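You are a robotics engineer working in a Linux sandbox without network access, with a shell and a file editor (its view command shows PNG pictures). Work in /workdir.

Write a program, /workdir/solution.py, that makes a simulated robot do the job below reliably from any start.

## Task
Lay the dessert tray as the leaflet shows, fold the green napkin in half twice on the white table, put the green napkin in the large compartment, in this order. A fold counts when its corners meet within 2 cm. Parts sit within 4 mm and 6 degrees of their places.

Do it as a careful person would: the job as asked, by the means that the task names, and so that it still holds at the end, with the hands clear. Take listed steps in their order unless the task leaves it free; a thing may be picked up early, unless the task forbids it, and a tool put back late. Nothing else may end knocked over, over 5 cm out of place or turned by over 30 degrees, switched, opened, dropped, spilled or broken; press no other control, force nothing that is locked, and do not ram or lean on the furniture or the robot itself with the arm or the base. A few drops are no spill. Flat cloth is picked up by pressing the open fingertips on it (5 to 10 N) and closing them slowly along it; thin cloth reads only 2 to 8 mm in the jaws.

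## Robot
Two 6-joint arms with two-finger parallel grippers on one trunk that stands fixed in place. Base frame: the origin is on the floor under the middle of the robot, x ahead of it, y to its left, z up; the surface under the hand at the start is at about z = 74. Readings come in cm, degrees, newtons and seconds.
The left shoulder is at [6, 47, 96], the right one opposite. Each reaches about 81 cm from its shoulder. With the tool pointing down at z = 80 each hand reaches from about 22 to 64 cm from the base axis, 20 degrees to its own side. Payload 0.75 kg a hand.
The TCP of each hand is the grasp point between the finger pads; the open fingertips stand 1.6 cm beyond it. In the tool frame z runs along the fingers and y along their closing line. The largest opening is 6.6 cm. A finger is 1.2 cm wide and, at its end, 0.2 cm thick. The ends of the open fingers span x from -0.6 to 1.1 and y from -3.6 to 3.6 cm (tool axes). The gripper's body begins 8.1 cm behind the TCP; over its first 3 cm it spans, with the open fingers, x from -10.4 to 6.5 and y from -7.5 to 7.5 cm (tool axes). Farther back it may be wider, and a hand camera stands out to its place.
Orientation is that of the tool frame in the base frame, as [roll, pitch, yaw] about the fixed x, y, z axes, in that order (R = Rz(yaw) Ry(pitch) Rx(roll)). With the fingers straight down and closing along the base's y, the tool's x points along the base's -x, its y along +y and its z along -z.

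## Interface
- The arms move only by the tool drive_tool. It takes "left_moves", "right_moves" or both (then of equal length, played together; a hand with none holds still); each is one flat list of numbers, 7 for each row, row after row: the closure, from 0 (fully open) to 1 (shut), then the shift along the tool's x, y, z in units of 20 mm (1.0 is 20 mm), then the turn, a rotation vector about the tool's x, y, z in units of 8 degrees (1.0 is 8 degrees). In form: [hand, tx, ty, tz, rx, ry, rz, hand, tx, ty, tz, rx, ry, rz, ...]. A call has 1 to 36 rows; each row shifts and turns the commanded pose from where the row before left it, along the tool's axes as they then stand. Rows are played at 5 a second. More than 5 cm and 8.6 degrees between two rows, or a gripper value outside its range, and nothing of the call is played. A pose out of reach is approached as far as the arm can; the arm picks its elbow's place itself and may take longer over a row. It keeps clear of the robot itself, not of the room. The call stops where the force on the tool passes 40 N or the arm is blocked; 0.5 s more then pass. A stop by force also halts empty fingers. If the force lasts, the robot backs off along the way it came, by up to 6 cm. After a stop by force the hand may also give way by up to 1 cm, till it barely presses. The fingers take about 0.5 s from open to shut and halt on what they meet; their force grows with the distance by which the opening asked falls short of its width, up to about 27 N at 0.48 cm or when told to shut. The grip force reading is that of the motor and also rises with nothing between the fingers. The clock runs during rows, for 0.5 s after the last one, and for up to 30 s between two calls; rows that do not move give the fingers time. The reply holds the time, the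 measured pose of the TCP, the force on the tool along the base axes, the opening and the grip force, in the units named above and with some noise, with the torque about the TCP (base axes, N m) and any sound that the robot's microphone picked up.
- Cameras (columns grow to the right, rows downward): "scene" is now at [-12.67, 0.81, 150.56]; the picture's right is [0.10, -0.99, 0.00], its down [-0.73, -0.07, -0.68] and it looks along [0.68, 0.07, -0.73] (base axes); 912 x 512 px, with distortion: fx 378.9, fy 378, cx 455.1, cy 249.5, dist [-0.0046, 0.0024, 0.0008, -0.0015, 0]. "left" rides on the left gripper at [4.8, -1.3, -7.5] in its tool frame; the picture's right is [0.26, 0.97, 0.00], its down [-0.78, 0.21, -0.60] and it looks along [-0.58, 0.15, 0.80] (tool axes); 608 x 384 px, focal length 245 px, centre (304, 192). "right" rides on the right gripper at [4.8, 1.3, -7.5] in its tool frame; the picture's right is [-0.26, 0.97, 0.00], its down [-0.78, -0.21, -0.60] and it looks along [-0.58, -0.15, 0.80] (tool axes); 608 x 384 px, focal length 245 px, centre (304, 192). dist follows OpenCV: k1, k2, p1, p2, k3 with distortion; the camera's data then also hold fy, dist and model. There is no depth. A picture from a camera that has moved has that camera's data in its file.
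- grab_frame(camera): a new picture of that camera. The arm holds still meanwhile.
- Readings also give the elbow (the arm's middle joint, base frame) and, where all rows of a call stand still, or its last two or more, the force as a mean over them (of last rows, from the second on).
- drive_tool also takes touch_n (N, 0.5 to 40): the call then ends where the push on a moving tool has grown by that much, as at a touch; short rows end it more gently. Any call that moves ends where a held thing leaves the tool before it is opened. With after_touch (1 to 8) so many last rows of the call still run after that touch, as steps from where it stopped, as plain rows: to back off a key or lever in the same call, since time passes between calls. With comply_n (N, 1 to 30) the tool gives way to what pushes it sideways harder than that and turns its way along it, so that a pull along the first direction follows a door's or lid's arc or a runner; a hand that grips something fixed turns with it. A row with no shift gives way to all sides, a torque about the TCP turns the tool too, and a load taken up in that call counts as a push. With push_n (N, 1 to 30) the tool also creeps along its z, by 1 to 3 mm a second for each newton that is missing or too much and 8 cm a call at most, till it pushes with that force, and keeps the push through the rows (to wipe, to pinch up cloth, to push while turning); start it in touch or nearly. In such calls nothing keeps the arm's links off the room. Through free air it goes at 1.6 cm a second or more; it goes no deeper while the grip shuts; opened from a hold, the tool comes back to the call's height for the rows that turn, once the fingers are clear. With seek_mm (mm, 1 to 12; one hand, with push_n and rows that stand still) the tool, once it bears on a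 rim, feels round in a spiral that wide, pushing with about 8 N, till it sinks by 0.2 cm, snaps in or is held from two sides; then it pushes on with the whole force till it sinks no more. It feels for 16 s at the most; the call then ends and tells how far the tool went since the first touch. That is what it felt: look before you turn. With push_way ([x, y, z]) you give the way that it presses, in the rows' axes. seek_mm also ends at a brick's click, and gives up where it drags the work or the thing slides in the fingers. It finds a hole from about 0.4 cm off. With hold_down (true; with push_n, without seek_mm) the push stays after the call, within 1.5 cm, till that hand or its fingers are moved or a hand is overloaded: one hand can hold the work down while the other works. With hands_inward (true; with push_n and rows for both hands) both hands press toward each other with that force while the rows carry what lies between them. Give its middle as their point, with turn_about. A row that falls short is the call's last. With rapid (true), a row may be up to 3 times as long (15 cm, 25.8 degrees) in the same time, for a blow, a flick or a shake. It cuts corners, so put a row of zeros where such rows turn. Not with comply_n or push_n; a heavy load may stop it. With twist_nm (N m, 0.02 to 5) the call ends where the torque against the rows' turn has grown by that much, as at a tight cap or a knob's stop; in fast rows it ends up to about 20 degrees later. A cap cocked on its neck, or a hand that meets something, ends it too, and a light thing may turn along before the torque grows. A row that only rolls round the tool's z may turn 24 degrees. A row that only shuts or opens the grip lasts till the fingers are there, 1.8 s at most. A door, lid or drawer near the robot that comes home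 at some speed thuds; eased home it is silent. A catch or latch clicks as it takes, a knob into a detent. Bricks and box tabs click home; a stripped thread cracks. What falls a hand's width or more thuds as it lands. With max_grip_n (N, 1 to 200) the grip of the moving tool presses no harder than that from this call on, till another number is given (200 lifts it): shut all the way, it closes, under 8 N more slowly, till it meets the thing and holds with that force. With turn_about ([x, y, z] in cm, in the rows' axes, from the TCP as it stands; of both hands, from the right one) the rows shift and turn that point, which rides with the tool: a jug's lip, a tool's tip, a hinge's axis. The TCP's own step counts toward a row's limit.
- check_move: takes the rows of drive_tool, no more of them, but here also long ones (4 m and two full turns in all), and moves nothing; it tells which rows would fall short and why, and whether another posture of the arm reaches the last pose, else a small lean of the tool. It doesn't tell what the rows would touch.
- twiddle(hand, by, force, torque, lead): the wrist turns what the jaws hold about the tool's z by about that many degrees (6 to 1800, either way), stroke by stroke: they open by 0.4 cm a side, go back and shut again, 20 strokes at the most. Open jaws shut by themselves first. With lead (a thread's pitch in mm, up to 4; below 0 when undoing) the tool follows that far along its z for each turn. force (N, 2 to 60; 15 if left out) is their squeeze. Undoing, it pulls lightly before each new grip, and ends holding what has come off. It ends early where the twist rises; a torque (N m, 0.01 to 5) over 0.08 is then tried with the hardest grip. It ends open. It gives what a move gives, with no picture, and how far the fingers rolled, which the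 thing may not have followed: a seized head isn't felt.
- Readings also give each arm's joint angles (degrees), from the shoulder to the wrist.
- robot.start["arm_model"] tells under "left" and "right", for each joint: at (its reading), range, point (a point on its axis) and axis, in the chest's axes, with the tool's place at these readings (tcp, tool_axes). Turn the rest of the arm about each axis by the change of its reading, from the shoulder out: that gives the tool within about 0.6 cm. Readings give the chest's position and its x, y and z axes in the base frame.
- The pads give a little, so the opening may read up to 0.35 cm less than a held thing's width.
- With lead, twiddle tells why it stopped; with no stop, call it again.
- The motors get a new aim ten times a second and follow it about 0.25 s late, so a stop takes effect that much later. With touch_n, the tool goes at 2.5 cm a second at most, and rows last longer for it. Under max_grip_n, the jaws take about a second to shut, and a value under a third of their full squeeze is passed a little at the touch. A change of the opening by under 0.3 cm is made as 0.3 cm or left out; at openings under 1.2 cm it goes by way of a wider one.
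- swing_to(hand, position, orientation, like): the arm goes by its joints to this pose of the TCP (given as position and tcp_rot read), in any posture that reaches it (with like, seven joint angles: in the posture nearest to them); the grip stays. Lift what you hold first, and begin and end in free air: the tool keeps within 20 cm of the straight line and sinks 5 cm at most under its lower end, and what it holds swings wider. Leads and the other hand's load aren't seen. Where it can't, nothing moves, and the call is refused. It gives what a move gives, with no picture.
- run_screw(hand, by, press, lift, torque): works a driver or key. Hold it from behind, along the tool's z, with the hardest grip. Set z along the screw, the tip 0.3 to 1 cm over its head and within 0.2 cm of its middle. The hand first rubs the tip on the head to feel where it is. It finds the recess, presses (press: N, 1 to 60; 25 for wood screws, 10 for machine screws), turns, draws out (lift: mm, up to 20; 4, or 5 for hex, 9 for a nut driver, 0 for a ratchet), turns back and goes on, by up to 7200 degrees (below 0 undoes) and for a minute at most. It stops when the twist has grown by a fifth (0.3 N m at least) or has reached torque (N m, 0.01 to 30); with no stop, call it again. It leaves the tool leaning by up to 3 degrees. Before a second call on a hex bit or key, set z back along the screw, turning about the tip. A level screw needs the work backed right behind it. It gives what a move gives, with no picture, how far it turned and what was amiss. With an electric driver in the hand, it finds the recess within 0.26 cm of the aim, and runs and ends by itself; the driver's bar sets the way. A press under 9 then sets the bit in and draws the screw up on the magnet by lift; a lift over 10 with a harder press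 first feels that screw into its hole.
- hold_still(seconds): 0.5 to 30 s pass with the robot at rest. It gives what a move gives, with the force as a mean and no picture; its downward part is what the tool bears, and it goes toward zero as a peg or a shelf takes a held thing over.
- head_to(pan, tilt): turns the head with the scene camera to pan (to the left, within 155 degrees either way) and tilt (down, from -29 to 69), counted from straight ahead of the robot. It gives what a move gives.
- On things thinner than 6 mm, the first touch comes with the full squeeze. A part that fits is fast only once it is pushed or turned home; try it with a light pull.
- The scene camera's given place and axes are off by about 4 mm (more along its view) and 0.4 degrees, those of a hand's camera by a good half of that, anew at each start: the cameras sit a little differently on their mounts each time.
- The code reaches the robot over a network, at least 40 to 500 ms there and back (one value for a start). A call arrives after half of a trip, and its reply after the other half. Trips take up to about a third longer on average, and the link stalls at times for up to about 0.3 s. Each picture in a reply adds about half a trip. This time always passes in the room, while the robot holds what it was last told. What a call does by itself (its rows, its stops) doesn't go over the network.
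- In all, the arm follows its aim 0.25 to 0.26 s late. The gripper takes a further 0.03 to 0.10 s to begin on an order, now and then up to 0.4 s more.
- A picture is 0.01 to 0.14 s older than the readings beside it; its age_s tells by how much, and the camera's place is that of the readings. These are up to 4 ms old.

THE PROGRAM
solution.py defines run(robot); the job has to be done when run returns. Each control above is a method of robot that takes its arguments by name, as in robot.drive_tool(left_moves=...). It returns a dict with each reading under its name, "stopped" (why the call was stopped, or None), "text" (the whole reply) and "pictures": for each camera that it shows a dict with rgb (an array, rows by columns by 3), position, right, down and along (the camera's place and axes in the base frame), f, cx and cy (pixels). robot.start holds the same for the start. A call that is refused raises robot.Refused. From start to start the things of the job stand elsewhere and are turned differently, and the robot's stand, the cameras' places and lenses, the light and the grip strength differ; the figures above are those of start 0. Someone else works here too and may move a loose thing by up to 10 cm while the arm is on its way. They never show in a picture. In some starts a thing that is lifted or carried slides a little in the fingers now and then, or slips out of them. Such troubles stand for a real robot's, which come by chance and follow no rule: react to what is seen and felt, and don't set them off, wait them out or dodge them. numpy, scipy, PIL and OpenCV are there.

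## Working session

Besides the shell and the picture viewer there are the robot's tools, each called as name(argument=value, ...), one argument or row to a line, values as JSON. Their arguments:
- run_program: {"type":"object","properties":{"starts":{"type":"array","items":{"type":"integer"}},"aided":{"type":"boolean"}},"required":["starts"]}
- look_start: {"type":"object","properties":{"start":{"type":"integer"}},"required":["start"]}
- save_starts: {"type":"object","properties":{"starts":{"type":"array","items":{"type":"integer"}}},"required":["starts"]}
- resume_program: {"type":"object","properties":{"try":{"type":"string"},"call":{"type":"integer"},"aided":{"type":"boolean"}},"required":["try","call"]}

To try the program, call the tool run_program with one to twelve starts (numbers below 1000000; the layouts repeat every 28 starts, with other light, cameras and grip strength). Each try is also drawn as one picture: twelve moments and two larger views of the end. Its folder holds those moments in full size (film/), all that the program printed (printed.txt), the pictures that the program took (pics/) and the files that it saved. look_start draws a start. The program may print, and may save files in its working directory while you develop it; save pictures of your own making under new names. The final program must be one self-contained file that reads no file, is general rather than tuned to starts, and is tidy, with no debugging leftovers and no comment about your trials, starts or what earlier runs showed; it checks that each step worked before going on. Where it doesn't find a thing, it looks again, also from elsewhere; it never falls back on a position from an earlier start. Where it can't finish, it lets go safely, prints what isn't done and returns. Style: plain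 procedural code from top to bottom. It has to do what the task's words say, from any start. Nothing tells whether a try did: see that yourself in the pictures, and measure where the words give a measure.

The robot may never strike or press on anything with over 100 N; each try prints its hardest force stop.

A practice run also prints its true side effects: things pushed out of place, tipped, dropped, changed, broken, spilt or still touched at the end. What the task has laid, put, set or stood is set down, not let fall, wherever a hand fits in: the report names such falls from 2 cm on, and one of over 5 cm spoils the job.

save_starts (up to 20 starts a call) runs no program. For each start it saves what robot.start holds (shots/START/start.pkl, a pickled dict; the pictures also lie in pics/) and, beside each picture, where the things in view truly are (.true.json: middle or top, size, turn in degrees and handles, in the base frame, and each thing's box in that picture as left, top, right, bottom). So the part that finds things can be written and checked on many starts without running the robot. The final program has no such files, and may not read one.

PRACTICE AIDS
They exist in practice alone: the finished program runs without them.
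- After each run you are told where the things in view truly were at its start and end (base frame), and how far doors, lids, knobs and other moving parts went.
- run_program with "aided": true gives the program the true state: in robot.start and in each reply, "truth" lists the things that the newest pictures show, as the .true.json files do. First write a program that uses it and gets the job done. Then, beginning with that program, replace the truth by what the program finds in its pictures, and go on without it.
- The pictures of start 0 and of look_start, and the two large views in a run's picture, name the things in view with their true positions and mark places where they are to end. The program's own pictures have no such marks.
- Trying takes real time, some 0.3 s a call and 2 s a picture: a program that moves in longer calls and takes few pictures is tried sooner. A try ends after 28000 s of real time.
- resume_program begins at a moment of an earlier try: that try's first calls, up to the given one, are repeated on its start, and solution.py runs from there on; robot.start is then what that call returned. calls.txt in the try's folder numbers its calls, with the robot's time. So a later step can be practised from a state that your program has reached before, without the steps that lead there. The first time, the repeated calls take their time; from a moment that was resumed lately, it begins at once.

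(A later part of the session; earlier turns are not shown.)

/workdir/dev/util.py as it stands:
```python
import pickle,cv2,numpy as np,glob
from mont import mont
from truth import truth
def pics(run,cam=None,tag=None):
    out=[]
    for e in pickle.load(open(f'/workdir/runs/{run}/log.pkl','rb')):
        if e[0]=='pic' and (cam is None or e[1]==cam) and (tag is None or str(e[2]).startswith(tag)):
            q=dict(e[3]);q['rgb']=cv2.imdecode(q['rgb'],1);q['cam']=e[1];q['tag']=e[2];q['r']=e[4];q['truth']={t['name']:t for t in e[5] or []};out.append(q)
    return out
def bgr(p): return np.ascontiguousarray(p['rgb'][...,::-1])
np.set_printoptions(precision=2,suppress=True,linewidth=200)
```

View /workdir/dev/a.png

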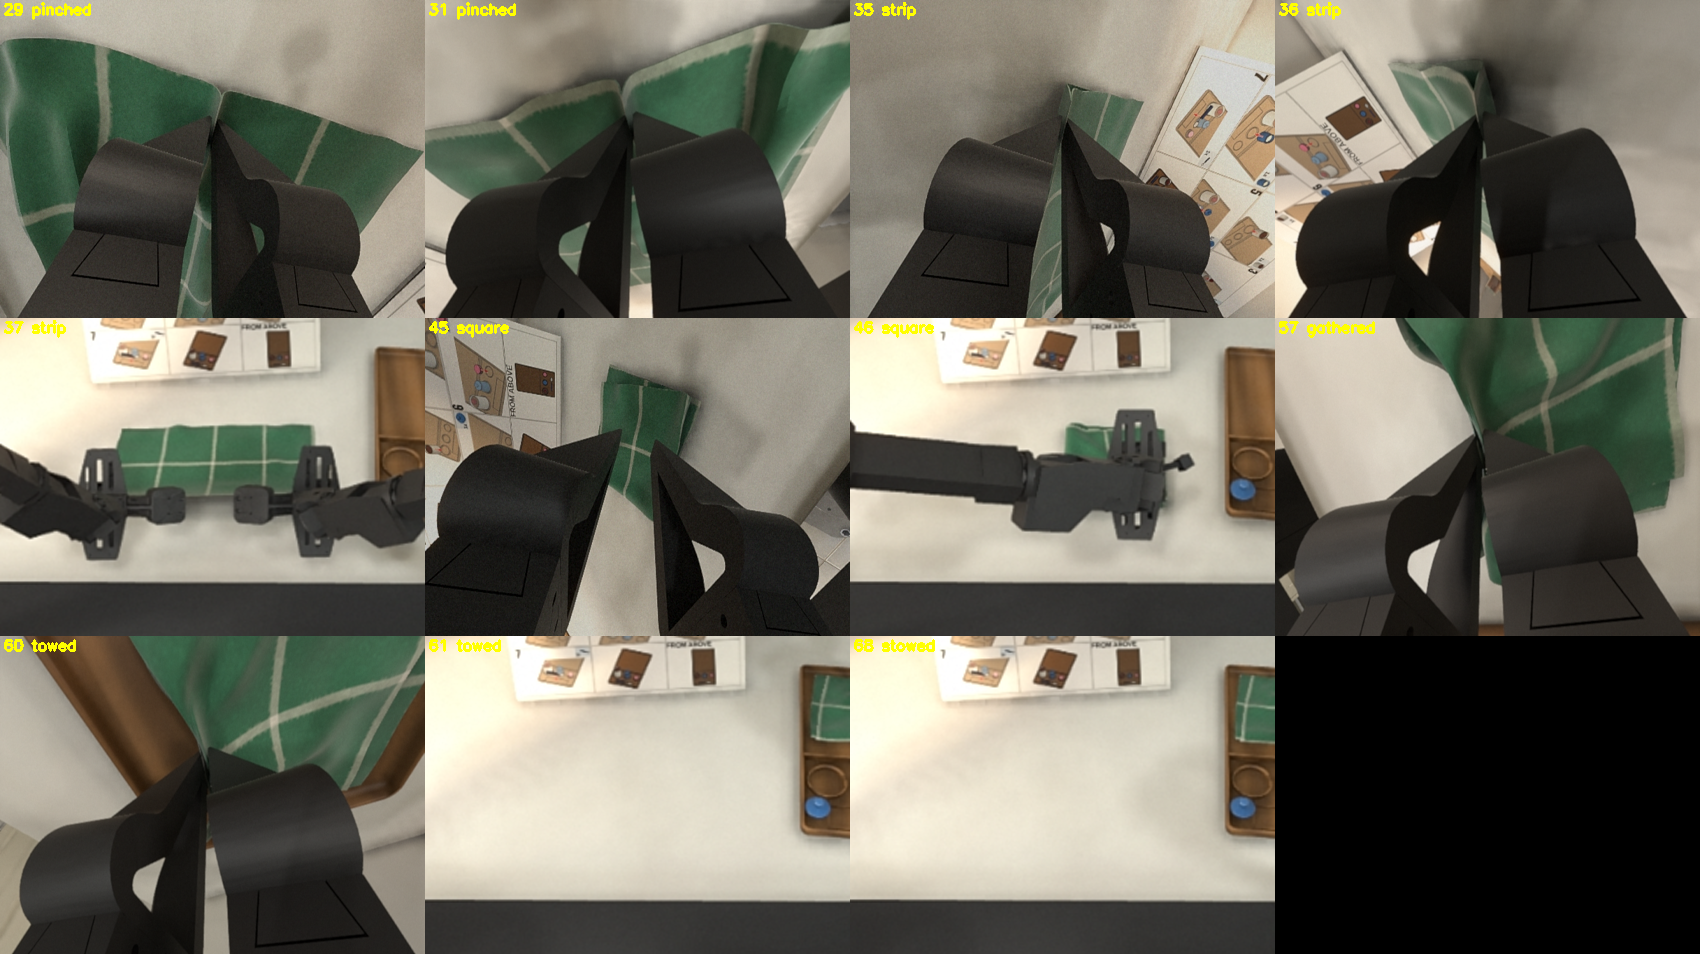

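```bash
cd /workdir/dev && cat p1_arm.py p5_cloth.py devrun.py
```

```text
"""Lay the dessert tray, fold the napkin in half twice and put it in the large compartment.

Lengths are in cm and angles in degrees; places are in the base frame unless said otherwise.
"""
import itertools

import cv2
import numpy as np
from scipy import ndimage
from scipy.optimize import least_squares
from scipy.spatial.transform import Rotation

TABLE = 74.0                                    # height of the table top
TIP = 1.6                                       # fingertips beyond the TCP
TIPS = np.array([0.38, 0.0, TIP])               # the middle of the fingertips (tool frame)
OPENING = 6.6
SIDE = {"left": 1, "right": -1}
UP = np.array([0.0, 0.0, 1.0])
FLANGE = np.array([[0.0, 0, 1], [0, 1, 0], [-1, 0, 0]])     # tool axes in the last link
# Usual size of an arm's errors: joint offsets, camera shift and turn, base shift and tilt, link lengths.
ARM_ERRORS = np.array([0.8, 0.3, 0.3, 3, 1.5, 3] + [0.2] * 3 + [0.25] * 3 + [0.4, 0.4, 0.2, 0.35, 0.35, 0.15, 0.15])
JOINT_RANGES = np.array([[-170, -100, 13, -135, 7, -171], [170, 69.5, 175, 135, 124, 171]])
NO_ERROR = np.zeros(19)

S = {}                                          # all that is known about the robot and the room


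class Unfinished(Exception):
    """A step of the job that could not be done."""


# ---------------------------------------------------------------- geometry

def rot_x(a):
    c, s = np.cos(np.radians(a)), np.sin(np.radians(a))
    return np.array([[1, 0, 0], [0, c, -s], [0, s, c]])


def rot_y(a):
    c, s = np.cos(np.radians(a)), np.sin(np.radians(a))
    return np.array([[c, 0, s], [0, 1, 0], [-s, 0, c]])


def rot_z(a):
    c, s = np.cos(np.radians(a)), np.sin(np.radians(a))
    return np.array([[c, -s, 0], [s, c, 0], [0, 0, 1]])


def rot_vec(v):
    return cv2.Rodrigues(np.radians(np.asarray(v, float)))[0]


def turn_of(R):
    return Rotation.from_matrix(R).as_rotvec(degrees=True)


def norm(v):
    return np.linalg.norm(v, axis=-1)


def unit(v):
    return v / np.maximum(norm(v), 1e-9)[..., None]


def cross(a, b):
    return a[..., 0] * b[..., 1] - a[..., 1] * b[..., 0]


def wrap(a, period=360):
    return (a + period / 2) % period - period / 2


def heading(v):
    return np.degrees(np.arctan2(v[1], v[0]))


def at(place, z):
    return np.array([place[0], place[1], z], float)


# ---------------------------------------------------------------- the arms

def shoulder(hand):
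    return np.array([6.0, 47.0 * SIDE[hand], 96.0])


def bearing(hand, place):
    return heading(at(place, 0) - shoulder(hand))


def tool_axes(yaw, lean=0.0, toward=None):
    """Fingers down and camera facing yaw; then the fingers swing by lean, by default toward yaw."""
    toward = yaw if toward is None else toward
    return rot_z(toward) @ rot_y(-lean) @ rot_z(yaw - toward) @ np.diag([-1.0, 1, -1])


def forward(hand, q, error=NO_ERROR):
    """The tool's pose at these joint angles, on an arm that is built with these errors."""
    q = q + error[:6]
    upper = rot_x(error[15]) @ rot_y(error[16]) @ rot_z(q[0]) @ rot_y(q[1])
    fore = upper @ rot_y(q[2] - 90)
    R = fore @ rot_x(q[3]) @ rot_y(q[4]) @ rot_x(q[5]) @ FLANGE
    wrist = shoulder(hand) + error[12:15] + upper @ [6, 0, 30 + error[17]] + (30 + error[18]) * fore[:, 0]
    return wrist + 20 * R[:, 2], R


def inverse(hand, p, R):
    """Joint angles for a pose; beyond the reach, those of the stretched arm."""
    wrist = p - 20 * R[:, 2] - shoulder(hand)
    upper, crank = np.hypot(30, 6), np.degrees(np.arctan2(6, 30))
    d = np.clip(norm(wrist), 5, upper + 29.999)
    rise = np.degrees(np.arcsin(wrist[2] / norm(wrist)))
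    a = np.degrees(np.arccos((upper ** 2 + d * d - 900) / (2 * upper * d)))
    b = np.degrees(np.arccos((900 + d * d - upper ** 2) / (60 * d)))
    M = (rot_z(heading(wrist)) @ rot_y(b - rise)).T @ R @ FLANGE.T
    last = np.degrees([np.arctan2(M[1, 0], -M[2, 0]), np.arccos(np.clip(M[0, 0], -1, 1)),
                       np.arctan2(M[0, 1], M[0, 2])])
    return np.array([heading(wrist), 90 - rise - a - crank, a + b + crank, *last])


def ease(hand, p, R):
    """Degrees left to the nearest joint limit or stretched posture; below 0 the pose is unusable."""
    q = inverse(hand, p, R)
    return min(67.5 - q[1], q[1] + 70, q[2] - 44, 165 - q[2], 120 - abs(q[3]),
               q[4] - 10, 120 - q[4], 168 - abs(q[5]))


def read_joints(hand):
    R = Rotation.from_euler("xyz", S["reply"][hand + "_tcp_rot"], degrees=True).as_matrix()
    return inverse(hand, np.array(S["reply"][hand + "_position"], float), R)


def tcp(hand):
    """The true pose of the tool: the readings, corrected by the errors that the calibration found."""
    return forward(hand, read_joints(hand), S["error"][hand])


def joints_for(hand, p, R):
    """What the joints read when the tool truly has this pose."""
    plain = inverse(hand, p, R)
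    q = plain - S["error"][hand][:6]
    return q + plain - inverse(hand, *forward(hand, q, S["error"][hand]))


def width(hand):
    return S["reply"][hand + "_gripper_width"]


def drive(rows, **options):
    """Play rows for one or both hands; returns why the robot stopped, or None."""
    for first in range(0, len(next(iter(rows.values()))), 36):
        moves = {hand + "_moves": [float(v) for row in rows[hand][first:first + 36] for v in row]
                 for hand in rows}
        S["reply"] = S["robot"].drive_tool(**moves, **options)
        if S["reply"]["stopped"] or "out of reach" in S["reply"]["text"]:
            for hand in rows:
                S["lead"][hand] = np.zeros(6)
            return S["reply"]["stopped"] or "out of reach"
    return None


def command_for(q, lead):
    """The command under which the soft joints rest at q, each having last moved in the sense of lead."""
    fore = np.sin(np.radians(q[1] + q[2]))
    load = 0.37 * np.sin(np.radians(q[1] + 11)) + 0.36 * fore
    friction = np.array([0.13, 0.52 + 0.9 * load, 0.35, 0.12, 0.15, 0.18])
    return q + lead * friction - np.array([0, 1.9 * load, 0.4 * fore, 0, 0, 0])


def follow(paths, rest=0, spread=1, **options):
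    """Take each hand through its list of poses, with at least spread rows from one to the next."""
    commands = {}
    for hand, poses in paths.items():
        q, lead = read_joints(hand), S["lead"][hand]
        commands[hand] = [command_for(q, lead)]
        for p, R in poses:
            goal = joints_for(hand, p, R)
            wrist = q[3:] if abs(goal[3]) > 135 else q[3:] + wrap(goal[3:] - q[3:])
            goal = np.clip(np.r_[goal[:3], wrist], *JOINT_RANGES)
            moving = abs(goal - q) > [0.05, 0.07, 0.08, 0.15, 0.15, 0.3]
            lead, q = np.where(moving, np.sign(goal - q), lead), np.where(moving, goal, q)
            commands[hand].append(command_for(q, lead))
        S["lead"][hand] = lead
    rows = {hand: [] for hand in paths}
    for k in range(len(next(iter(paths.values())))):
        for pieces in itertools.count(spread):
            new = {}
            for hand in paths:
                poses = [forward(hand, q) for q in np.linspace(*commands[hand][k:k + 2], pieces + 1)]
                new[hand] = [np.r_[S["closure"][hand], R0.T @ (p1 - p0) / 2, turn_of(R0.T @ R1) / 8]
                             for (p0, R0), (p1, R1) in zip(poses, poses[1:])]
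            if all(norm(row[1:4]) < 2.45 and norm(row[4:]) < 1.06 for hand in new for row in new[hand]):
                break
        for hand in paths:
            rows[hand] += new[hand]
    for hand in paths:
        rows[hand] += [[S["closure"][hand], 0, 0, 0, 0, 0, 0]] * rest
    return drive(rows, **options)


def move(goals, step=3.0, rest=0, **options):
    """Take each hand along straight lines through its waypoints, in step with the other hand."""
    paths = {hand: [tcp(hand)] for hand in goals}
    for k in range(len(next(iter(goals.values())))):
        legs = {hand: (goals[hand][k][0] - paths[hand][-1][0],
                       turn_of(paths[hand][-1][1].T @ goals[hand][k][1])) for hand in goals}
        n = int(np.ceil(max(max(norm(shift) / step, norm(turn) / 7.5, 0.5) for shift, turn in legs.values())))
        for hand, (shift, turn) in legs.items():
            p, R = paths[hand][-1]
            paths[hand] += [(p + shift * i / n, R @ rot_vec(turn * i / n)) for i in range(1, n + 1)]
    return follow({hand: path[1:] for hand, path in paths.items()}, rest, **options)


def settle(hand, goal, axis=None, point=(0, 0, 0), within=0.06, press=0.65):
    """Creep a point of the tool forward along the axis onto the goal, or till it bears on something.

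    Sideways it is steered by the wrist alone, whose joints stick the least. Returns how far it stays short.
    """
    asked, first = 0.0, None
    for _ in range(16):
        p, R = tcp(hand)
        ahead = R[:, 2] if axis is None else axis
        x, y, short = np.linalg.solve(np.column_stack([R[:, 0], R[:, 1], ahead]), goal - p - R @ point)
        first = short if first is None else first
        strain, aside = asked - (first - short), np.hypot(x, y)
        if strain > (press if short > 0.22 else 0.3) or short < 0.08 and aside < within:
            break
        step = np.clip(short, 0, 0.3) * (aside < max(2 * within, 0.3 * short))
        x, y = np.array([x, y]) * min(0.85, 0.4 / max(aside, 0.1))
        asked += step
        if drive({hand: [np.r_[S["closure"][hand], (step * ahead @ R + [x, y, 0]) / 2, np.degrees([-y, x, 0]) / 160]]}):
            return short
    if strain > 0.25:
        drive({hand: [np.r_[S["closure"][hand], (0.15 - strain) * ahead @ R / 2, 0, 0, 0]]})
    return short


def way(hand, p, R, count=4):
    """Waypoints to a pose, along which the wrist rolls the way round that its joint allows."""
    p0, R0 = tcp(hand)
    roll0, roll1 = inverse(hand, p0, R0)[5], inverse(hand, p, R)[5]
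    swing = turn_of((R0 @ rot_z(-roll0)).T @ R @ rot_z(-roll1))
    return [(p0 + t * (p - p0), R0 @ rot_z(-roll0) @ rot_vec(t * swing) @ rot_z(roll0 + t * (roll1 - roll0)))
            for t in np.arange(1, count + 1) / count]


def set_jaws(hands, opening, steps=1, **options):
    rows = {}
    for hand in hands:
        closures = np.linspace(S["closure"][hand], np.clip(1 - opening / OPENING, 0, 1), steps + 1)[1:]
        rows[hand] = [[c, 0, 0, 0, 0, 0, 0] for c in closures]
        S["closure"][hand] = closures[-1]
    return drive(rows, **options)


def park(*hands):
    """Lift the hands and take them to their own sides, out of the scene camera's view of the work."""
    for attempt in range(5):
        goals = {}
        for hand in hands:
            p, R = tcp(hand)
            home, aside = np.array([27.0, 67.0 * SIDE[hand], 100.0]), p + attempt * np.array([0, 4 * SIDE[hand], 0])
            if norm(p - home) > 3:
                goals[hand] = [(at(q, max(q[2], 95.0)), Q) for q, Q in [(aside, R)] + way(hand, home, tool_axes(0))]
        if not goals or not move(goals, step=4.0):
            return
    raise Unfinished("an arm is blocked")
# ---------------------------------------------------------------- seeing the napkin

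SIZE = 33.4                                     # of the napkin
PINCH = 5.4                                     # opening from which cloth is pinched up
MARGIN = 1.0                                    # of cloth round each fingertip
PRESS = 0.4                                     # aiming so far under the table presses with 5 to 10 N
HAND_BODY = hand_points(0)[48:]
ANY_TURN = (0, 15, -15, 30, -30, 45, -45, 180, 150, -150)      # of the left hand from a corner's bisector
ALONG_SIDE = (-45,)                             # the jaws close along the napkin's side edge


def green_map(pic, z=TABLE + 0.2):
    green = from_above(pic, pic["green"] * (pic["fingers"] == 0), z) > 0.12
    return cv2.morphologyEx(np.uint8(green), cv2.MORPH_CLOSE, disc(0.75)) > 0


def cloth_map(pic, z=TABLE + 0.2):
    """The cells of the table that the napkin covers in this picture."""
    labels = ndimage.label(green_map(pic, z))[0]
    return ndimage.binary_fill_holes(labels == 1 + np.bincount(labels.ravel(), minlength=2)[1:].argmax())


def find_napkin(z=TABLE + 0.2):
    """A scene picture with the empty hands out of the way, and the cells that the napkin covers in it."""
    park(*[hand for hand in SIDE if not holds_cloth(hand)])
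    for pan in (0.0, 25.0, -25.0):
        turn_head(pan)
        L.tag='state'
        pic = look("scene")
        L.tag=''
        cloth = cloth_map(pic, z)
        if area(cloth) > 0.02:
            return pic, cloth
    raise Unfinished("the napkin is nowhere to be seen")


def outline(cloth):
    """Points round the cloth, a cell apart."""
    rings = cv2.findContours(np.uint8(cloth), cv2.RETR_EXTERNAL, cv2.CHAIN_APPROX_NONE)[0]
    ring = MAP_ORIGIN + CELL * max(rings, key=len)[:, 0, ::-1]
    ring = ndimage.gaussian_filter1d(ring, 1.2, axis=0, mode="wrap")
    length = np.cumsum(norm(ring - np.roll(ring, 1, 0)))
    return np.stack([np.interp(np.arange(0, length[-1], CELL), length, c, period=length[-1]) for c in ring.T], 1)


def corners_of(ring):
    """The outline's corners: place, way inward, and how far each is from being sharp and square."""
    soft = ndimage.uniform_filter1d(ring, 5, axis=0, mode="wrap")
    a, b = np.roll(soft, 5, 0), np.roll(soft, -5, 0)
    u, v = unit(np.roll(soft, 14, 0) - a), unit(np.roll(soft, -14, 0) - b)
    angle = np.degrees(np.arctan2(cross(u, v), np.sum(u * v, 1))) * np.sign(-cross(ring, np.roll(ring, -1, 0)).sum()) % 360
    bend = norm(np.roll(ring, 10, 0) + np.roll(ring, -10, 0) - 2 * ring) * (angle < 150)
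    found = []
    for k in np.flatnonzero((bend == ndimage.maximum_filter1d(bend, 17, mode="wrap")) & (bend > 1.5)):
        place = a[k] + u[k] * np.clip(cross(b[k] - a[k], v[k]) / cross(u[k], v[k]), -2, 0)
        found.append({"place": place, "inward": unit(u[k] + v[k]), "angle": angle[k], "index": k,
                      "blunt": norm(ring - place).min()})
    return found


def area(cloth):
    """How much of the table the napkin covers, as a share of its own size."""
    return cloth.sum() * (CELL / SIZE) ** 2


def square_of(cloth):
    """The middle, the sides, the heading and the fullness of the smallest rectangle round the cloth."""
    middle, sides, yaw = cv2.minAreaRect(np.float32(MAP_XY[cloth]))
    sides = np.array(sides[::-1] if round(yaw / 90) % 2 else sides)
    return np.array(middle), sides, yaw - 90 * round(yaw / 90), cloth.sum() * CELL ** 2 / np.prod(sides + CELL)


def stripe(pic, cloth, through, way, reach=4.0):
    """The points, from edge to edge, of the napkin's white stripe that runs this way near that place."""
    F, aside, along = rot_z(way)[:2, :2], np.arange(-reach - 0.75, reach + 0.8, CELL), np.arange(-22, 22, 2 * CELL)
    points = through + np.stack(np.meshgrid(along, aside, indexing="ij"), -1) @ F.T
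    pale = np.log(0.06 + sample(pic["rgb"][..., 0], project(pic, np.dstack([points, np.full(points.shape[:2], TABLE + 0.3)]))))
    points = points[:, 3:-3]
    score = np.clip(pale[:, 3:-3] - np.maximum(pale[:, :-6], pale[:, 6:]), 0, 0.4) * on_map(cloth, points)
< truncated lines 347-353 >
...en(path)), path[::-1]], 1.5, axis=0), (4, 1), order=1)
    return line[on_map(cloth, line)]


# ---------------------------------------------------------------- handling cloth

def fingertips(hand):
    p, R = tcp(hand)
    return p + R @ TIPS


def holds_cloth(*hands):
    return all(S["closure"][hand] == 1 and width(hand) > 0.05 for hand in hands)


def hand_pose(hand, place, yaw, level_tips=False, opening=0.0):
    """The cost and the pose of the most upright hand whose fingertips are at that place."""
    options = []
    for lean in (0, 10, -10, 20, -20, 30, -30, 40, 48, 56):
        R = tool_axes(yaw, lean, None if level_tips else bearing(hand, place))
        p = place - R @ TIPS + 0.47 * abs(R[2, 0]) * UP
        body, spare = p + hand_points(opening)[12:] @ R.T, ease(hand, p, R)
        blocked = spare < 0 or (body[:, 2] < on_map(S["relief"], body)).any()
        options.append(((lean / 30) ** 2 + 4 * np.exp(-spare / 10) + 1000 * blocked, (p, R)))
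    return min(options, key=lambda option: option[0])


def plan_pinch(hand, cloth, corner, turns):
    """The cost, spot and yaw of the pinch nearest to a corner that has both fingertips well on the cloth."""
    depth = CELL * ndimage.distance_transform_edt(cloth)
    spots = MAP_XY[(norm(MAP_XY - corner["place"]) < 9) & (depth > MARGIN)]
    plans = [(1000, None, None)]
    for turn in turns:
        yaw = heading(corner["inward"]) + SIDE[hand] * turn
        tip = PINCH / 2 * rot_z(yaw)[:2, 1]
        good = spots[np.minimum(on_map(depth, spots + tip), on_map(depth, spots - tip)) > MARGIN]
        if len(good):
            spot = good[norm(good - corner["place"]).argmin()]
            cost = hand_pose(hand, at(spot, TABLE), yaw, True, OPENING)[0]
            plans.append((cost + norm(spot - corner["place"]) / 2 + min(abs(turn) / 45, 2), spot, yaw))
    return min(plans, key=lambda plan: plan[0])


def hover(poses, cloth, opening=PINCH):
    """Bring the open hands over their poses; returns their pictures, or None if the napkin lies otherwise now."""
    for hand in poses:
        S["closure"][hand] = 1 - opening / OPENING
    travel({hand: within_reach(hand, p + 4.5 * UP - R[:, 2], R) for hand, (p, R) in poses.items()}, alone=False)
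    L.tag='above'
    pics = {hand: look(hand) for hand in poses}
    L.tag=''
    for hand, pic in pics.items():
        tips = poses[hand][0] + poses[hand][1] @ TIPS
        shown = (from_above(pic, pic["fingers"], tips[2], 1) == 0) & (norm(MAP_XY - tips[:2]) < 12)
        differ = (green_map(pic, tips[2] + 0.2) != cloth) & shown
        note("differ", CELL * ndimage.distance_transform_edt(differ).max())
        if cv2.erode(np.uint8(differ), disc(2.75)).any():
            return None
    return pics


def press_on(poses, depth=PRESS, exact=False):
    """Press the fingertips on the cloth."""
    move({hand: [(p + (1.2 if exact else 0.8) * UP, R)] for hand, (p, R) in poses.items()}, step=1.2, rest=1)
    for hand, (p, R) in poses.items() if exact else []:
        settle(hand, p + 0.7 * UP, -UP, within=0.1, press=1.4)
    free = {hand: S["reply"][hand + "_force"][2] for hand in poses}
    move({hand: [(p - depth * UP, R)] for hand, (p, R) in poses.items()}, step=0.5, rest=1)
    for _ in range(2):
        light = [hand for hand in poses if S["reply"][hand + "_force"][2] - free[hand] < 5]
        if light:
            drive({hand: [np.r_[S["closure"][hand], -0.2 * UP @ poses[hand][1], 0, 0, 0]] for hand in light})
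    [note("press", hand, "lean", int(np.degrees(np.arcsin(-R[2, 0]))), "f", S["reply"][hand + "_force"][2] - free[hand], (fingertips(hand) - p - R @ TIPS) @ rot_z(heading(-R[:, 0]))) for hand, (p, R) in poses.items()]


def lift(hands, height):
    move({hand: [(tcp(hand)[0] + height * UP, tcp(hand)[1])] for hand in hands}, step=1.2)


def pinch(poses):
    """Press the open fingertips on the cloth and close them along it; tells whether it is held."""
    press_on(poses)
    if set_jaws(poses, 0, 4):
        set_jaws(poses, 0)
    lift(poses, 2.4)
    return holds_cloth(*poses)


def take_corners(cloth, corners, turns):
    """Pinch up a corner with each of these hands; tells whether they are held."""
    poses = {}
    for hand, corner in corners.items():
        cost, spot, yaw = plan_pinch(hand, cloth, corner, turns)
        if cost >= 1000:
            return False
        S["twist"][hand] = wrap(yaw - heading(corner["inward"]))
        poses[hand] = hand_pose(hand, at(spot, TABLE), yaw, True, OPENING)[1]
    return bool(hover(poses, cloth)) and pinch(poses)


def hands_apart():
    return norm(fingertips("left") - fingertips("right"))


def let_go(*hands):
    """Lower what these hands hold to the table, open them and lift them clear."""
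    high = [hand for hand in hands if holds_cloth(hand) and fingertips(hand)[2] > TABLE + 4]
    if high:
        guide([{hand: (at(np.maximum(fingertips(hand)[:2], [S["edge"] + 16, S["lane"] + 8]), z), heading(-tcp(hand)[1][:, 0]))
                for hand in high} for z in (fingertips(high[0])[2], TABLE + 3.5)])
    set_jaws(hands, PINCH, 3)
    move({hand: [within_reach(hand, tcp(hand)[0] + 5 * UP - 2 * tcp(hand)[1][:, 2], tcp(hand)[1])] for hand in hands}, step=1.5)


def guide(stops, step=2.0, rest=1):
    """Take the fingertips through places; each stop gives a hand's place and yaw. Tells whether the cloth is kept."""
    routes = {hand: [hand_pose(hand, *stop[hand])[1] for stop in stops] for hand in stops[0]}
    move({hand: way(hand, *route[0]) + route[1:] for hand, route in routes.items()}, step, rest)
    return holds_cloth(*routes)


def find_room():
    """Note the y at which the right hand can work clear of the tray, and how far out both hands can go."""
    S["relief"] = cv2.dilate(relief(without=NAPKIN), disc(1.5))
    rows = (MAP_XY[:, 0, 0] > S["edge"] + 2) & (MAP_XY[:, 0, 0] < S["edge"] + 30)
    taken = (S["relief"][rows] > TABLE).any(0) & (MAP_XY[0, :, 1] < 0)
    S["lane"] = max(MAP_XY[0, taken, 1].max(initial=-99) + 6.5, -6.0)
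    S["far"] = min(60, 45.5 + before_leaflet(np.linspace([50, -10], [50, 30])).min())


def trail():
    """Let the napkin hang from the left hand, then draw it out along the table, so that a corner trails."""
    start, out = np.array([S["edge"] + 7, S["lane"] + 2]), rot_z(68)[:2, 0]
    yaw = -100 + S["twist"]["left"]
    return (guide([{"left": (at(fingertips("left"), TABLE + 16), heading(-tcp("left")[1][:, 0]))}], 3.5, 0)
            and guide([{"left": (at(start + 6 * out, TABLE + 42), yaw)}], 3.5, 3)
            and guide([{"left": (at(start + far * out, TABLE + z), yaw)} for far, z in ((0, 39), (17, 22), (35, 3), (38, 1))], 2.5))


def abreast(x, z, span):
    """A stop with both hands side by side, z above the table."""
    return {hand: (np.array([x, S["lane"] + span * (hand == "left"), TABLE + z]), -45 * SIDE[hand] + S["twist"][hand])
            for hand in SIDE}


def hang_and_lay(span, outward=True, release=True):
    """Lift the napkin with both hands, hold it taut and lay it down, away from the robot or toward it.

    Laid outward, the edge that hung free comes nearest. Laid inward, the pinched-up edge falls open as well.
    """
    lifted = {hand: (at(fingertips(hand), TABLE + 16), heading(-tcp(hand)[1][:, 0])) for hand in SIDE}
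    if outward:
        first, last = S["edge"] + 1, min(S["edge"] + 31, S["far"] - 2)
    else:
        first, last = min(S["edge"] + 38, S["far"] + 2), S["edge"] + 5.5
    ok = guide([lifted], 3.0, 0) and guide([abreast(first + (last - first) / 15, 33, span)], 3.0, 3)
    path = [(0, 29), (0.05, 26.3), (0.23, 25), (0.43, 22), (0.65, 16), (0.87, 8), (1, 1.5)]
    ok = ok and guide([abreast(first + share * (last - first), z, span) for share, z in path], 2.5)
    if ok and release:
        set_jaws(SIDE, PINCH, 2)
        guide([abreast(last + (2 if outward else -1), 6, span)], 1.5, 0)
    return ok


def middle_stripe(pic, cloth):
    """The stripe across the middle of the napkin, if that lies flat enough to be folded along it."""
    middle, sides, yaw, fullness = square_of(cloth)
    note("FLAT", middle, sides, yaw, fullness)
    if sides[0] < 27 or sides[1] < 31.5 or fullness < 0.85 or abs(yaw) > 20:
        return None
    F = rot_z(yaw)[:2, :2]
    lines = [stripe(pic, cloth, middle + (sides[0] / 2 - k * SIZE / 4) * F[:, 0], 90 + yaw, 2.75) for k in (3, 2, 1)]
    if min(len(line) for line in lines) < 200:
        return None
    chord, spacing = lines[1][-1] - lines[1][0], np.diff([line[[14, -15]] @ F[:, 0] for line in lines], axis=0)
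    note("STRIPE", norm(chord), np.ptp(cross(lines[1], unit(chord))), heading(chord), spacing.ravel())
    straight = norm(chord) > 31.2 and np.ptp(cross(lines[1], unit(chord))) < 1.2
    return lines[1] if straight and abs(spacing - 8).max() < 1.6 else None


def fetch(cloth):
    """Bring the napkin to the middle of the table with the hand that reaches it better."""
    depth = CELL * ndimage.distance_transform_edt(cloth)
    spots = [at(spot, TABLE + TRAY_FLOOR * on_tray(at(spot, 0))) for spot in MAP_XY[depth > min(3.5, 0.7 * depth.max())]]
    plans = [(*hand_pose(hand, spot, bearing(hand, spot), True, OPENING), hand)
             for hand in SIDE for spot in spots[::1 + len(spots) // 40]]
    cost, pose, hand = min(plans, key=lambda plan: plan[0])
    if cost >= 1000:
        raise Unfinished("the napkin is out of reach")
    if hover({hand: pose}, cloth) and pinch({hand: pose}):
        there = np.array([S["edge"] + 16, 14.0 - 4 * SIDE[hand]])
        guide([{hand: (at(place, TABLE + z), bearing(hand, place))}
               for place, z in ((fingertips(hand), 14), (at(pose[0], 0) * [0.9, 1, 1], 38), (there, 38), (there, 4))], 3.0)
    let_go(hand)


def take_next_corner(cloth, corners):
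    """With the napkin held, take a further corner and lay the napkin down by both; tells whether that went well.

    The right hand takes the corner farthest from the left one; then the left hand changes to a corner next to that.
    """
    both = holds_cloth(*SIDE)
    hand, other, turns = ("left", "right", ALONG_SIDE) if both else ("right", "left", ANY_TURN)
    costs = []
    for corner in corners:
        far = norm(corner["place"] - fingertips(other)[:2])
        costs.append((abs(far - 28) if both else -far) / 2 + abs(corner["angle"] - 90) / 10 + 2 * corner["blunt"]
                     + plan_pinch(hand, cloth, corner, turns)[0] / 2)
    if min(costs, default=100) >= 100 or area(cloth) > 0.52:
        return False
    if both:
        let_go(hand)
    return (take_corners(cloth, {hand: corners[np.argmin(costs)]}, turns)
            and hang_and_lay(min(hands_apart() + 2, 30 if both else 39), release=both))


def spread_out():
    """Open the napkin out; returns the cells that it covers and its middle stripe."""
    passes = [(0.58, False)]                    # still to be tried: how much of the napkin must show, and the way
    for _ in range(40):
        held = [hand for hand in SIDE if holds_cloth(hand)]
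        pic, cloth = find_napkin()
        ring = outline(cloth)
        corners = [corner for corner in corners_of(ring)
                   if all(norm(corner["place"] - fingertips(hand)[:2]) > 12 for hand in held)]
        note("STATE", S["reply"]["t"], held, area(cloth), [(c['place'].round().tolist(), int(c['angle'])) for c in corners])
        if held:
            if not take_next_corner(cloth, corners):
                let_go(*SIDE)
            continue
        line = middle_stripe(pic, cloth)
        if line is not None:
            return cloth, line
        near = {hand: {"place": ring[(ring @ [1, -SIDE[hand]]).argmin()], "inward": unit(np.array([1, -SIDE[hand]]))}
                for hand in SIDE}
        if (passes and area(cloth) > passes[0][0] and 24 < norm(near["left"]["place"] - near["right"]["place"]) < 36
                and all(plan_pinch(hand, cloth, near[hand], ALONG_SIDE)[0] < 100 for hand in SIDE)):
            outward = passes.pop(0)[1]
            if not (take_corners(cloth, near, ALONG_SIDE) and hang_and_lay(np.clip(hands_apart() + 2, 26, 30.3), outward)):
                let_go(*SIDE)
            continue
        passes = [(0.5, False), (0.68, True), (0.65, False)]
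        tips = corners + [{"place": p, "inward": unit(ring.mean(0) - p)} for p in ring[::20]]
        costs = [plan_pinch("left", cloth, tip, ANY_TURN)[0] - norm(tip["place"] - ring.mean(0)) for tip in tips]
        if min(costs) > 100:
            fetch(cloth)
        elif not (take_corners(cloth, {"left": tips[np.argmin(costs)]}, ANY_TURN) and trail()):
            let_go("left")
    raise Unfinished("the napkin could not be spread out")
"""dev-only wrapper: logs every call"""
import pickle,time,cv2,sys,traceback,numpy as np
np.set_printoptions(precision=2,suppress=True,linewidth=220)
class Logged:
    def __init__(s,robot):
        s.robot=robot;s.start=robot.start;s.Refused=robot.Refused;s.log=[];s.last=robot.start;s.t0=time.time();s.truth={};s.n=0;s.S={};s.tag=''
        s.truth.update({t['name']:t for t in robot.start.get('truth') or []})
    def __getattr__(s,name):
        def call(**k):
            if time.time()-s.t0>s.limit: raise TimeoutError('dev time limit')
            r=getattr(s.robot,name)(**k);s.n+=1
            s.truth.update({t['name']:t for t in r.get('truth') or []})
            who='>'.join(f.name for f in traceback.extract_stack()[-5:-1])
            if name=='grab_frame':
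                q=dict(r['pictures'][k['camera']]);q['rgb']=cv2.imencode('.png',q['rgb'])[1];q['n']=s.n;q['who']=who
                q['S']=pickle.dumps({a:b for a,b in s.S.items() if a not in('robot','reply')})
                s.log.append(('pic',k['camera'],s.tag,q,{a:b for a,b in s.last.items() if a!='pictures'},list(s.truth.values())))
            else:
                if 'left_position' in r: s.last=r
                s.log.append((name,k,who,{a:b for a,b in r.items() if a!='pictures'},s.n))
                if r.get('stopped') and 'touch_n' not in k: print('  STOP',s.n,who,r['stopped'][:150])
                if 'out of reach' in r.get('text',''): print('  SHORT',s.n,who,[l for l in r['text'].split('\n') if 'out of reach' in l][0].replace('out of reach, approached as far as the arm can','')[:150])
            return r
        return call
    def save(s):
        pickle.dump(s.log,open('log.pkl','wb'));print('real',round(time.time()-s.t0))
def load(*parts):
    g={}
    g['note']=lambda *a:print(getattr(g.get('L'),'n',''),*[round(float(x),2) if isinstance(x,(float,np.floating)) else x for x in a])
    for p in parts: exec(compile(open(f'/workdir/dev/{p}.py').read(),p+'.py','exec'),g)
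    return g
def go(robot,parts,main,limit=600):
    g=load(*parts);L=Logged(robot);L.S=g['S'];L.limit=limit;g['L']=L
    out=sys.stdout;sys.stdout=open('out.txt','w',buffering=1)
    try: g[main](L)
    except Exception: traceback.print_exc(file=sys.stdout);print(traceback.format_exc()[-120:],file=out)
    finally: L.save();sys.stdout=out
```

```bash
cd /workdir/runs && grep -H "## s[qt][ur]" 0[3-5]*/out.txt | cut -c1-220; grep -H "EVEN" 04*/out.txt 05*/out.txt | cut -c1-120
```

```text
047_start0/out.txt:50 ## strip t 363.5 open 0.49 R [10.4  3.8  0. ] L [0.4 3.5 0.2] [0 1 3 2]
047_start0/out.txt:59 ## square t 386.0 open 0.31 gap 10.88 K [47.5 -4.  74.2] [[-6.4, -2.0, -0.1], [4.0, 1.2, -0.1], [1.3, -2.3, -0.1], [1.0, 3.0, 0.2]] real 282
051_start0/out.txt:37 ## strip t 357.6 open 0.49 R [0.9 0.1 0. ] L [0.  0.5 0.2] [0 1 3 2]
051_start0/out.txt:46 ## square t 380.1 open 0.27 gap 2.79 K [50.  -4.2 74.3] [[-0.6, -0.7, -0.2], [0.0, -0.8, -0.2], [-0.1, -0.3, -0.1], [0.7, 1.8, 0.4]] real 416
047_start0/out.txt:18 EVEN left [ 0.49 -0.51] excess -0.62 w 0.21
047_start0/out.txt:19 EVEN right [-3.15 -0.5 ] excess -3.55 w 0.18
047_start0/out.txt:43 EVEN left [-0.34  1.25] excess 0.31 w 0.33
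047_start0/out.txt:44 EVEN right [-1.93  2.21] excess 0.38 w 0.18
051_start0/out.txt:29 EVEN left [ 6.48 -6.25] excess -0.37 w 0.21
051_start0/out.txt:31 EVEN right [ 6.24 -6.16] excess 0.18 w 0.21
```

```bash
cd /workdir/runs && grep -H "##" 03[2-9]*/out.txt 04[0-9]*/out.txt 050*/out.txt | cut -c1-230 | head -50; cd ../dev; cat last.py
```

```text
047_start0/out.txt:50 ## strip t 363.5 open 0.49 R [10.4  3.8  0. ] L [0.4 3.5 0.2] [0 1 3 2]
047_start0/out.txt:59 ## square t 386.0 open 0.31 gap 10.88 K [47.5 -4.  74.2] [[-6.4, -2.0, -0.1], [4.0, 1.2, -0.1], [1.3, -2.3, -0.1], [1.0, 3.0, 0.2]] real 282
048_start4/out.txt:1 ## parts t 633.2 ass 1,-0 rry 1,-0 jug 1,0 y-1 lid 1,0 ron 1,1 oon 1,1 y-1
048_start4/out.txt:49 ## parts t 718.1 ass 0,0 rry 1,0 jug 0,2 y1 lid 0,1 ron -0,2 oon 0,0 y0
"""last.py [tagprefix,..] [cols]: out.txt and tagged pictures of the newest run"""
import cv2,numpy as np,sys
from util import *
import os;run=os.environ.get('R') or sorted(glob.glob('/workdir/runs/*'))[-1].split('/')[-1]
print(run);print(''.join(l[:210].rstrip()+'\n' for l in open(f'/workdir/runs/{run}/out.txt') if 'differ' not in l))
tags=tuple(sys.argv[1].split(',')) if len(sys.argv)>1 else ('',)
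P=[p for p in pics(run) if p['tag'] and p['tag']!='above' and str(p['tag']).startswith(tags)]
n=int(sys.argv[2]) if len(sys.argv)>2 else 5;w=min(1700//n,520)
if P: mont([cv2.putText(cv2.resize((bgr(p)[140:350,420:700] if len(sys.argv)>3 else bgr(p)[180:390,270:550]) if p['cam']=='scene' else bgr(p),(w,w*3//4),interpolation=cv2.INTER_CUBIC),f"{p['n']} {p['tag']}",(3,14),0,.5,(0,255,255),2) for p in P],min(n,len(P)),os.environ.get('O','a.png'))
```

```bash
cd /workdir/runs && for r in 032 033 034 035 036 037 038 039 040 041 042 043 044 045 046 049 050; do for d in $r*; do echo "== $d"; grep -i -E "gap|corn|\[\[" $d/out.txt | cut -c1-200 | head -5; done; done
```

```text
== 032_start0
1 FOLD 9.03 [47.54 -8.86 43.58 19.27] 28.41 98.01 0.0 [[19, 19, 39], [27, 19, 39]]
28 0 [[49.7, -4.3, 74.1], [50.4, -4.4, 74.1], [49.7, 28.8, 74.5], [49.9, 28.9, 74.1]] G [35.02 27.39 75.38]
30 45_45 [[49.7, -4.2, 74.1], [50.4, -4.3, 74.1], [49.2, 28.9, 74.4], [49.4, 29.0, 74.1]] G [37.39 25.26 80.21]
32 45_90 [[49.7, -4.2, 74.1], [50.4, -4.3, 74.1], [47.8, 28.7, 74.5], [47.8, 28.8, 74.1]] G [41.57 20.77 82.67]
34 45_130 [[49.7, -4.2, 74.1], [50.4, -4.3, 74.1], [49.7, 28.0, 75.1], [48.0, 28.7, 74.8]] G [45.53 16.91 80.47]
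== 033_start0
4 a K [[49.7, -4.2], [50.3, -4.3], [53.9, 16.5], [53.4, 18.3]] inner-outer [ 0.5 -1.8] [ 0.6 -0.1] top 85.8 G [44.52 12.84 83.8 ] 0.18
6 b K [[49.7, -4.2], [50.3, -4.3], [54.5, 8.4], [54.4, 10.2]] inner-outer [ 0.1 -1.8] [ 0.6 -0.1] top 85.1 G [43.66  6.8  82.99] 0.18
8 c K [[49.7, -4.2], [50.3, -4.3], [52.7, 2.1], [53.1, 3.9]] inner-outer [-0.4 -1.8] [ 0.6 -0.1] top 84.0 G [40.69  2.23 81.92] 0.18
10 d K [[49.7, -4.2], [50.1, -4.5], [50.9, -3.2], [51.6, -1.8]] inner-outer [-0.7 -1.4] [ 0.4 -0.3] top 82.2 G [37.55 -0.86 79.98] 0.21
12 high K [[49.7, -4.2], [50.2, -4.5], [49.9, -4.7], [50.8, -3.3]] inner-outer [-0.9 -1.4] [ 0.5 -0.3] top 76.9 G [35.57 -2.57 75.25] 0.18
== 034_start0
9 swung open 0.26 top 76.1 [[49.5, -4.2, 74.1], [49.9, -4.5, 74.2], [49.7, -5.0, 74.2], [50.7, -3.6, 74.6]] w 1.98 1.98 real 48
9 GAPS swung [0.5 0.5 1.8 1.4 0.8 1.3]
17 g K [50.  -4.3 74.3] [[-0.5, 0.1], [-0.1, -0.2], [-0.2, -0.7], [0.8, 0.7]] gap 1.77 open 0.26 0.0
18 g K [50.  -4.3 74.3] [[-0.5, 0.1], [-0.1, -0.2], [-0.2, -0.7], [0.8, 0.7]] gap 1.77 open 0.26 0.0
20 half K [50.  -4.3 74.3] [[-0.5, 0.1], [-0.1, -0.2], [-0.2, -0.7], [0.8, 0.7]] gap 1.77 open 0.26 0.0
== 035_start0
9 swung open 0.26 top 76.1 [[49.4, -4.2, 74.1], [49.9, -4.5, 74.2], [49.8, -5.0, 74.2], [50.7, -3.6, 74.5]] w 1.98 1.98 real 80
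9 GAPS swung [0.6 0.5 1.7 1.5 0.9 1.2]
16 g K [49.4 -4.2 74.2] [[-0.4, 0.2], [0.0, -0.1], [-0.3, -0.6], [0.7, 0.7]] gap 1.67 open 0.24 0.27
17 g K [49.4 -4.2 74.2] [[-0.4, 0.2], [0.0, -0.2], [-0.3, -0.6], [0.7, 0.7]] gap 1.67 open 0.24 0.27
19 half K [50.  -3.8 74.2] [[-0.4, 0.0], [0.1, -0.2], [-0.2, -0.7], [0.4, 0.8]] gap 1.67 open 0.15 0.27
== 036_start0
9 swung open 0.26 top 76.1 [[49.5, -4.2, 74.1], [50.0, -4.5, 74.2], [49.8, -5.1, 74.2], [50.7, -3.6, 74.5]] w 1.98 1.98 real 64
9 GAPS swung [0.6 0.6 1.8 1.4 1.  1.2]
16 g K [48.9 -2.6 74.7] [[0.4, -0.6], [0.6, -1.0], [0.4, -0.1], [-1.4, 1.5]] gap 3.77 open 0.26 0.21
17 g K [48.9 -2.6 74.7] [[0.4, -0.6], [0.6, -1.0], [0.4, -0.1], [-1.4, 1.5]] gap 3.77 open 0.26 0.21
19 half K [47.6 -2.2 77.4] [[1.5, -1.2], [1.8, -1.8], [2.0, -1.8], [-5.1, 4.8]] gap 16.54 open 0.25 0.21
== 037_start0
9 swung open 0.27 top 75.9 [[49.5, -4.2, 74.1], [49.9, -4.7, 74.2], [49.8, -5.1, 74.2], [50.7, -3.7, 74.6]] w 1.98 1.98 real 73
9 GAPS swung [0.6 0.4 1.7 1.4 1.  1.3]
16 g K [50.1 -4.1 74.2] [[-0.4, 0.2], [-0.1, -0.2], [-0.2, -0.7], [0.8, 0.8]] gap 1.83 open 0.23 0.66
17 g K [50.2 -4.1 74.2] [[-0.5, 0.2], [-0.1, -0.2], [-0.3, -0.7], [0.7, 0.8]] gap 1.83 open 0.24 0.66
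19 turn K [59.4 -1.6 74.3] [[-0.4, -0.3], [0.2, -0.1], [0.5, -0.4], [-0.4, 1.0]] gap 1.71 open 0.23 0.6
== 038_start0
9 swung open 0.27 top 75.9 [[49.6, -4.2, 74.1], [50.0, -4.6, 74.2], [49.8, -5.0, 74.2], [50.8, -3.7, 74.5]] w 1.98 1.98 real 79
9 GAPS swung [0.6 0.4 1.7 1.4 0.8 1.2]
18 up K [63.4 -2.2 74.2] [[-0.3, 0.5], [0.2, -0.1], [0.4, -0.4], [-0.3, 0.0]] gap 1.14 open 0.17 0.57
20 rim K [ 65.8 -10.4  74.3] [[-0.2, 0.8], [0.2, -0.0], [0.5, -0.6], [-0.3, -0.1]] gap 1.59 open 0.16 0.57
21 rim K [ 65.8 -10.4  74.3] [[-0.2, 0.8], [0.2, -0.0], [0.5, -0.6], [-0.3, -0.1]] gap 1.59 open 0.16 0.57
== 039_start0
9 swung open 0.27 top 76.1 [[49.4, -4.3, 74.1], [49.9, -4.6, 74.2], [49.7, -5.1, 74.2], [50.6, -3.8, 74.6]] w 1.98 1.98 real 100
9 GAPS swung [0.6 0.5 1.6 1.4 0.9 1.1]
17 9 K [49.2 -6.2 74.2] [[0.1, 0.3], [0.4, -0.1], [-0.4, -0.5], [-0.2, 0.4]] gap 0.95 open 0.18 0.21
19 15 K [45.4 -1.5 76.1] [[-0.6, 1.7], [0.4, 0.2], [-0.5, -0.3], [0.6, -1.6]] gap 5.4 open 0.11 0.24
21 22 K [45.  -1.  82.6] [[-0.7, 1.7], [0.5, 0.1], [-0.4, -0.3], [0.7, -1.4]] gap 5.03 open 0.11 0.24
== 040_start0
9 swung open 0.27 top 76.1 [[49.5, -4.2, 74.1], [50.0, -4.6, 74.2], [49.8, -5.0, 74.2], [50.7, -3.6, 74.5]] w 1.98 1.98 real 131
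9 GAPS swung [0.6 0.4 1.7 1.4 0.9 1.3]
17 0 K [51.9 -3.8 74.3] [[-0.3, 0.0], [0.1, -0.2], [0.0, -0.7], [0.1, 0.8]] gap 1.56 open 0.23 0.24
26 1 K [49.9 -4.1 74.3] [[-0.2, -0.1], [0.2, -0.4], [0.0, -0.7], [-0.2, 1.2]] gap 1.97 open 0.21 0.33
35 2 K [49.6 -4.  74.3] [[-0.2, -0.1], [0.2, -0.3], [0.1, -0.6], [-0.0, 1.1]] gap 1.75 open 0.24 0.24
== 041_start0
9 swung open 0.27 top 76.1 [[49.6, -4.2, 74.1], [50.0, -4.6, 74.2], [49.7, -5.1, 74.2], [50.7, -3.8, 74.5]] w 1.98 1.98 real 121
9 GAPS swung [0.6 0.6 1.7 1.2 0.9 1.1]
16 g K [49.9 -5.5 74.2] [[-0.4, 0.2], [0.1, -0.2], [-0.3, -0.6], [0.6, 0.7]] gap 1.59 open 0.25 1.98
19 u K [37.8  8.3 74.2] [[0.3, 0.3], [-0.1, 0.4], [0.1, 1.0], [-0.2, -1.6]] gap 2.63 open 0.24 1.98
23 turned K [37.7  8.3 74.2] [[0.3, 0.4], [-0.1, 0.6], [0.1, 1.1], [-0.3, -2.2]] gap 3.34 open 0.27 1.98
== 042_start4
1 a [52.4, -30.1, 75.0] 178.0 want [ 52.92 -29.64 178.61] [[-6.9, -8.5], [-6.9, -8.5], [0.6, -8.5], [0.6, -8.5], [7.5, -8.4], [0.1, -14.9]] [-1.0, -1.0] 6.6 [-0.24, -0.21, -0.05]
11 b [49.4, -35.0, 75.0] 179.0 want [ 49.92 -34.64 178.61] [[-7.0, -8.6], [-6.9, -8.6], [0.5, -8.5], [0.5, -8.5], [7.3, -8.5], [0.1, -15.0]] [-1.0, -1.0] 0.47 [-0.09, 0.42, 0.13]
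13 c [50.9, -31.4, 75.0] 155.0 want [ 49.92 -34.64 133.61] [[-6.8, -8.7], [-6.7, -8.6], [0.8, -8.5], [0.8, -8.5], [7.6, -8.4], [0.4, -15.0]] [0.0, 0.0] 0.96 [0.0, -0.24, 0.54]
15 d [54.7, -32.4, 75.0] 118.0 want [ 49.92 -34.64  88.61] [[-6.9, -8.5], [-6.8, -8.5], [0.6, -8.5], [0.6, -8.4], [7.4, -8.5], [0.2, -14.9]] [-1.0, -1.0] 1.22 [0.16, -0.52, 0.67]
17 e [52.2, -36.7, 75.0] 144.0 want [ 52.92 -29.64 178.61] [[-7.0, -8.6], [-6.8, -8.4], [0.5, -8.5], [0.6, -8.5], [7.4, -8.5], [0.1, -15.0]] [-1.0, -1.0] 1.22 [0.29, -0.25, -0.62]
== 043_start0
9 swung open 0.27 top 75.9 [[49.6, -4.1, 74.1], [50.0, -4.5, 74.2], [49.9, -5.0, 74.2], [50.9, -3.5, 74.6]] w 1.98 1.98 real 83
9 GAPS swung [0.6 0.5 1.8 1.5 1.  1.4]
24 G 4.5 1.0 0 [[4.23, 3.3, 2.16, 1.32, 0.78], [7.0, 5.0, 6.0, -3.0, -1.0], [-0.21, -0.25, -0.31, -0.44, -0.19], [-0.04, -0.04, -0.02, -0.02, 0.39], [0.8, 0.6, 0.4, 0.4, 0.6]]
26 0 K [50.  -3.3 74.3] [[-0.5, 0.1], [-0.2, -0.2], [-0.2, -0.7], [0.8, 0.8]] gap 1.79 open 0.21 0.42
42 G 3.5 1.0 0 [[4.14, 3.27, 2.28, 1.14, 1.08], [4.0, 4.0, 4.0, -3.0, -3.0], [-0.12, -0.1, -0.03, -0.14, 0.32], [-0.02, -0.03, -0.01, -0.01, 0.24], [0.3, 0.5, 0.4, 0.4, 0.8]]
== 044_start0
9 swung open 0.27 top 76.1 [[49.5, -4.2, 74.1], [50.0, -4.6, 74.2], [49.7, -5.1, 74.2], [50.7, -3.7, 74.5]] w 1.98 1.98 real 76
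9 GAPS swung [0.6 0.6 1.7 1.4 0.9 1.2]
== 045_start0
9 swung open 0.27 top 76.0 [[49.6, -4.2, 74.1], [50.0, -4.6, 74.2], [49.8, -5.1, 74.2], [50.7, -3.8, 74.5]] w 1.98 1.98 real 78
9 GAPS swung [0.6 0.5 1.6 1.2 0.9 1.1]
36 9 K [50.6 -4.  74.2] [[-0.2, 0.1], [0.2, -0.2], [-0.0, -0.5], [0.2, 0.6]] gap 1.16 open 0.18 0.24
38 12 K [49.8 -3.3 74.2] [[-0.0, 0.0], [0.2, -0.4], [0.1, -0.6], [-0.2, 0.9]] gap 1.58 open 0.13 0.24
40 20 K [46.5 -0.6 79.4] [[-1.0, -0.0], [-0.0, 0.4], [-0.9, -0.7], [2.0, 0.4]] gap 4.2 open 0.09 0.24
== 046_start0
3 held [[50.0, -4.5], [50.8, -4.6], [49.7, 28.5], [49.8, 28.6]] [0.1 0.1 0.5 0.1]
8 free [[50.0, -4.6], [50.7, -4.7], [49.6, 28.4], [49.8, 28.6]] [0.1 0.1 0.5 0.1]
15 L+2 [[50.0, -4.6], [50.6, -4.7], [50.2, 28.3], [50.1, 28.5]] [0.1 0.1 0.3 0.1]
22 L-2 [[50.0, -4.6], [50.6, -4.7], [50.0, 28.3], [49.9, 28.5]] [0.1 0.1 0.3 0.1]
29 B-2 [[48.0, -4.8], [48.6, -5.1], [49.3, 28.3], [49.5, 28.4]] [0.1 0.2 0.3 0.1]
== 049_start0
== 050_start0
  STOP 113 take_corners>pinch>set_jaws>drive stopped in row 3 (left hand): the held thing left the tool; the commanded pose is now the measured one
  STOP 462 take_corners>pinch>set_jaws>drive stopped in row 3 (left hand): the held thing left the tool; the commanded pose is now the measured one
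```

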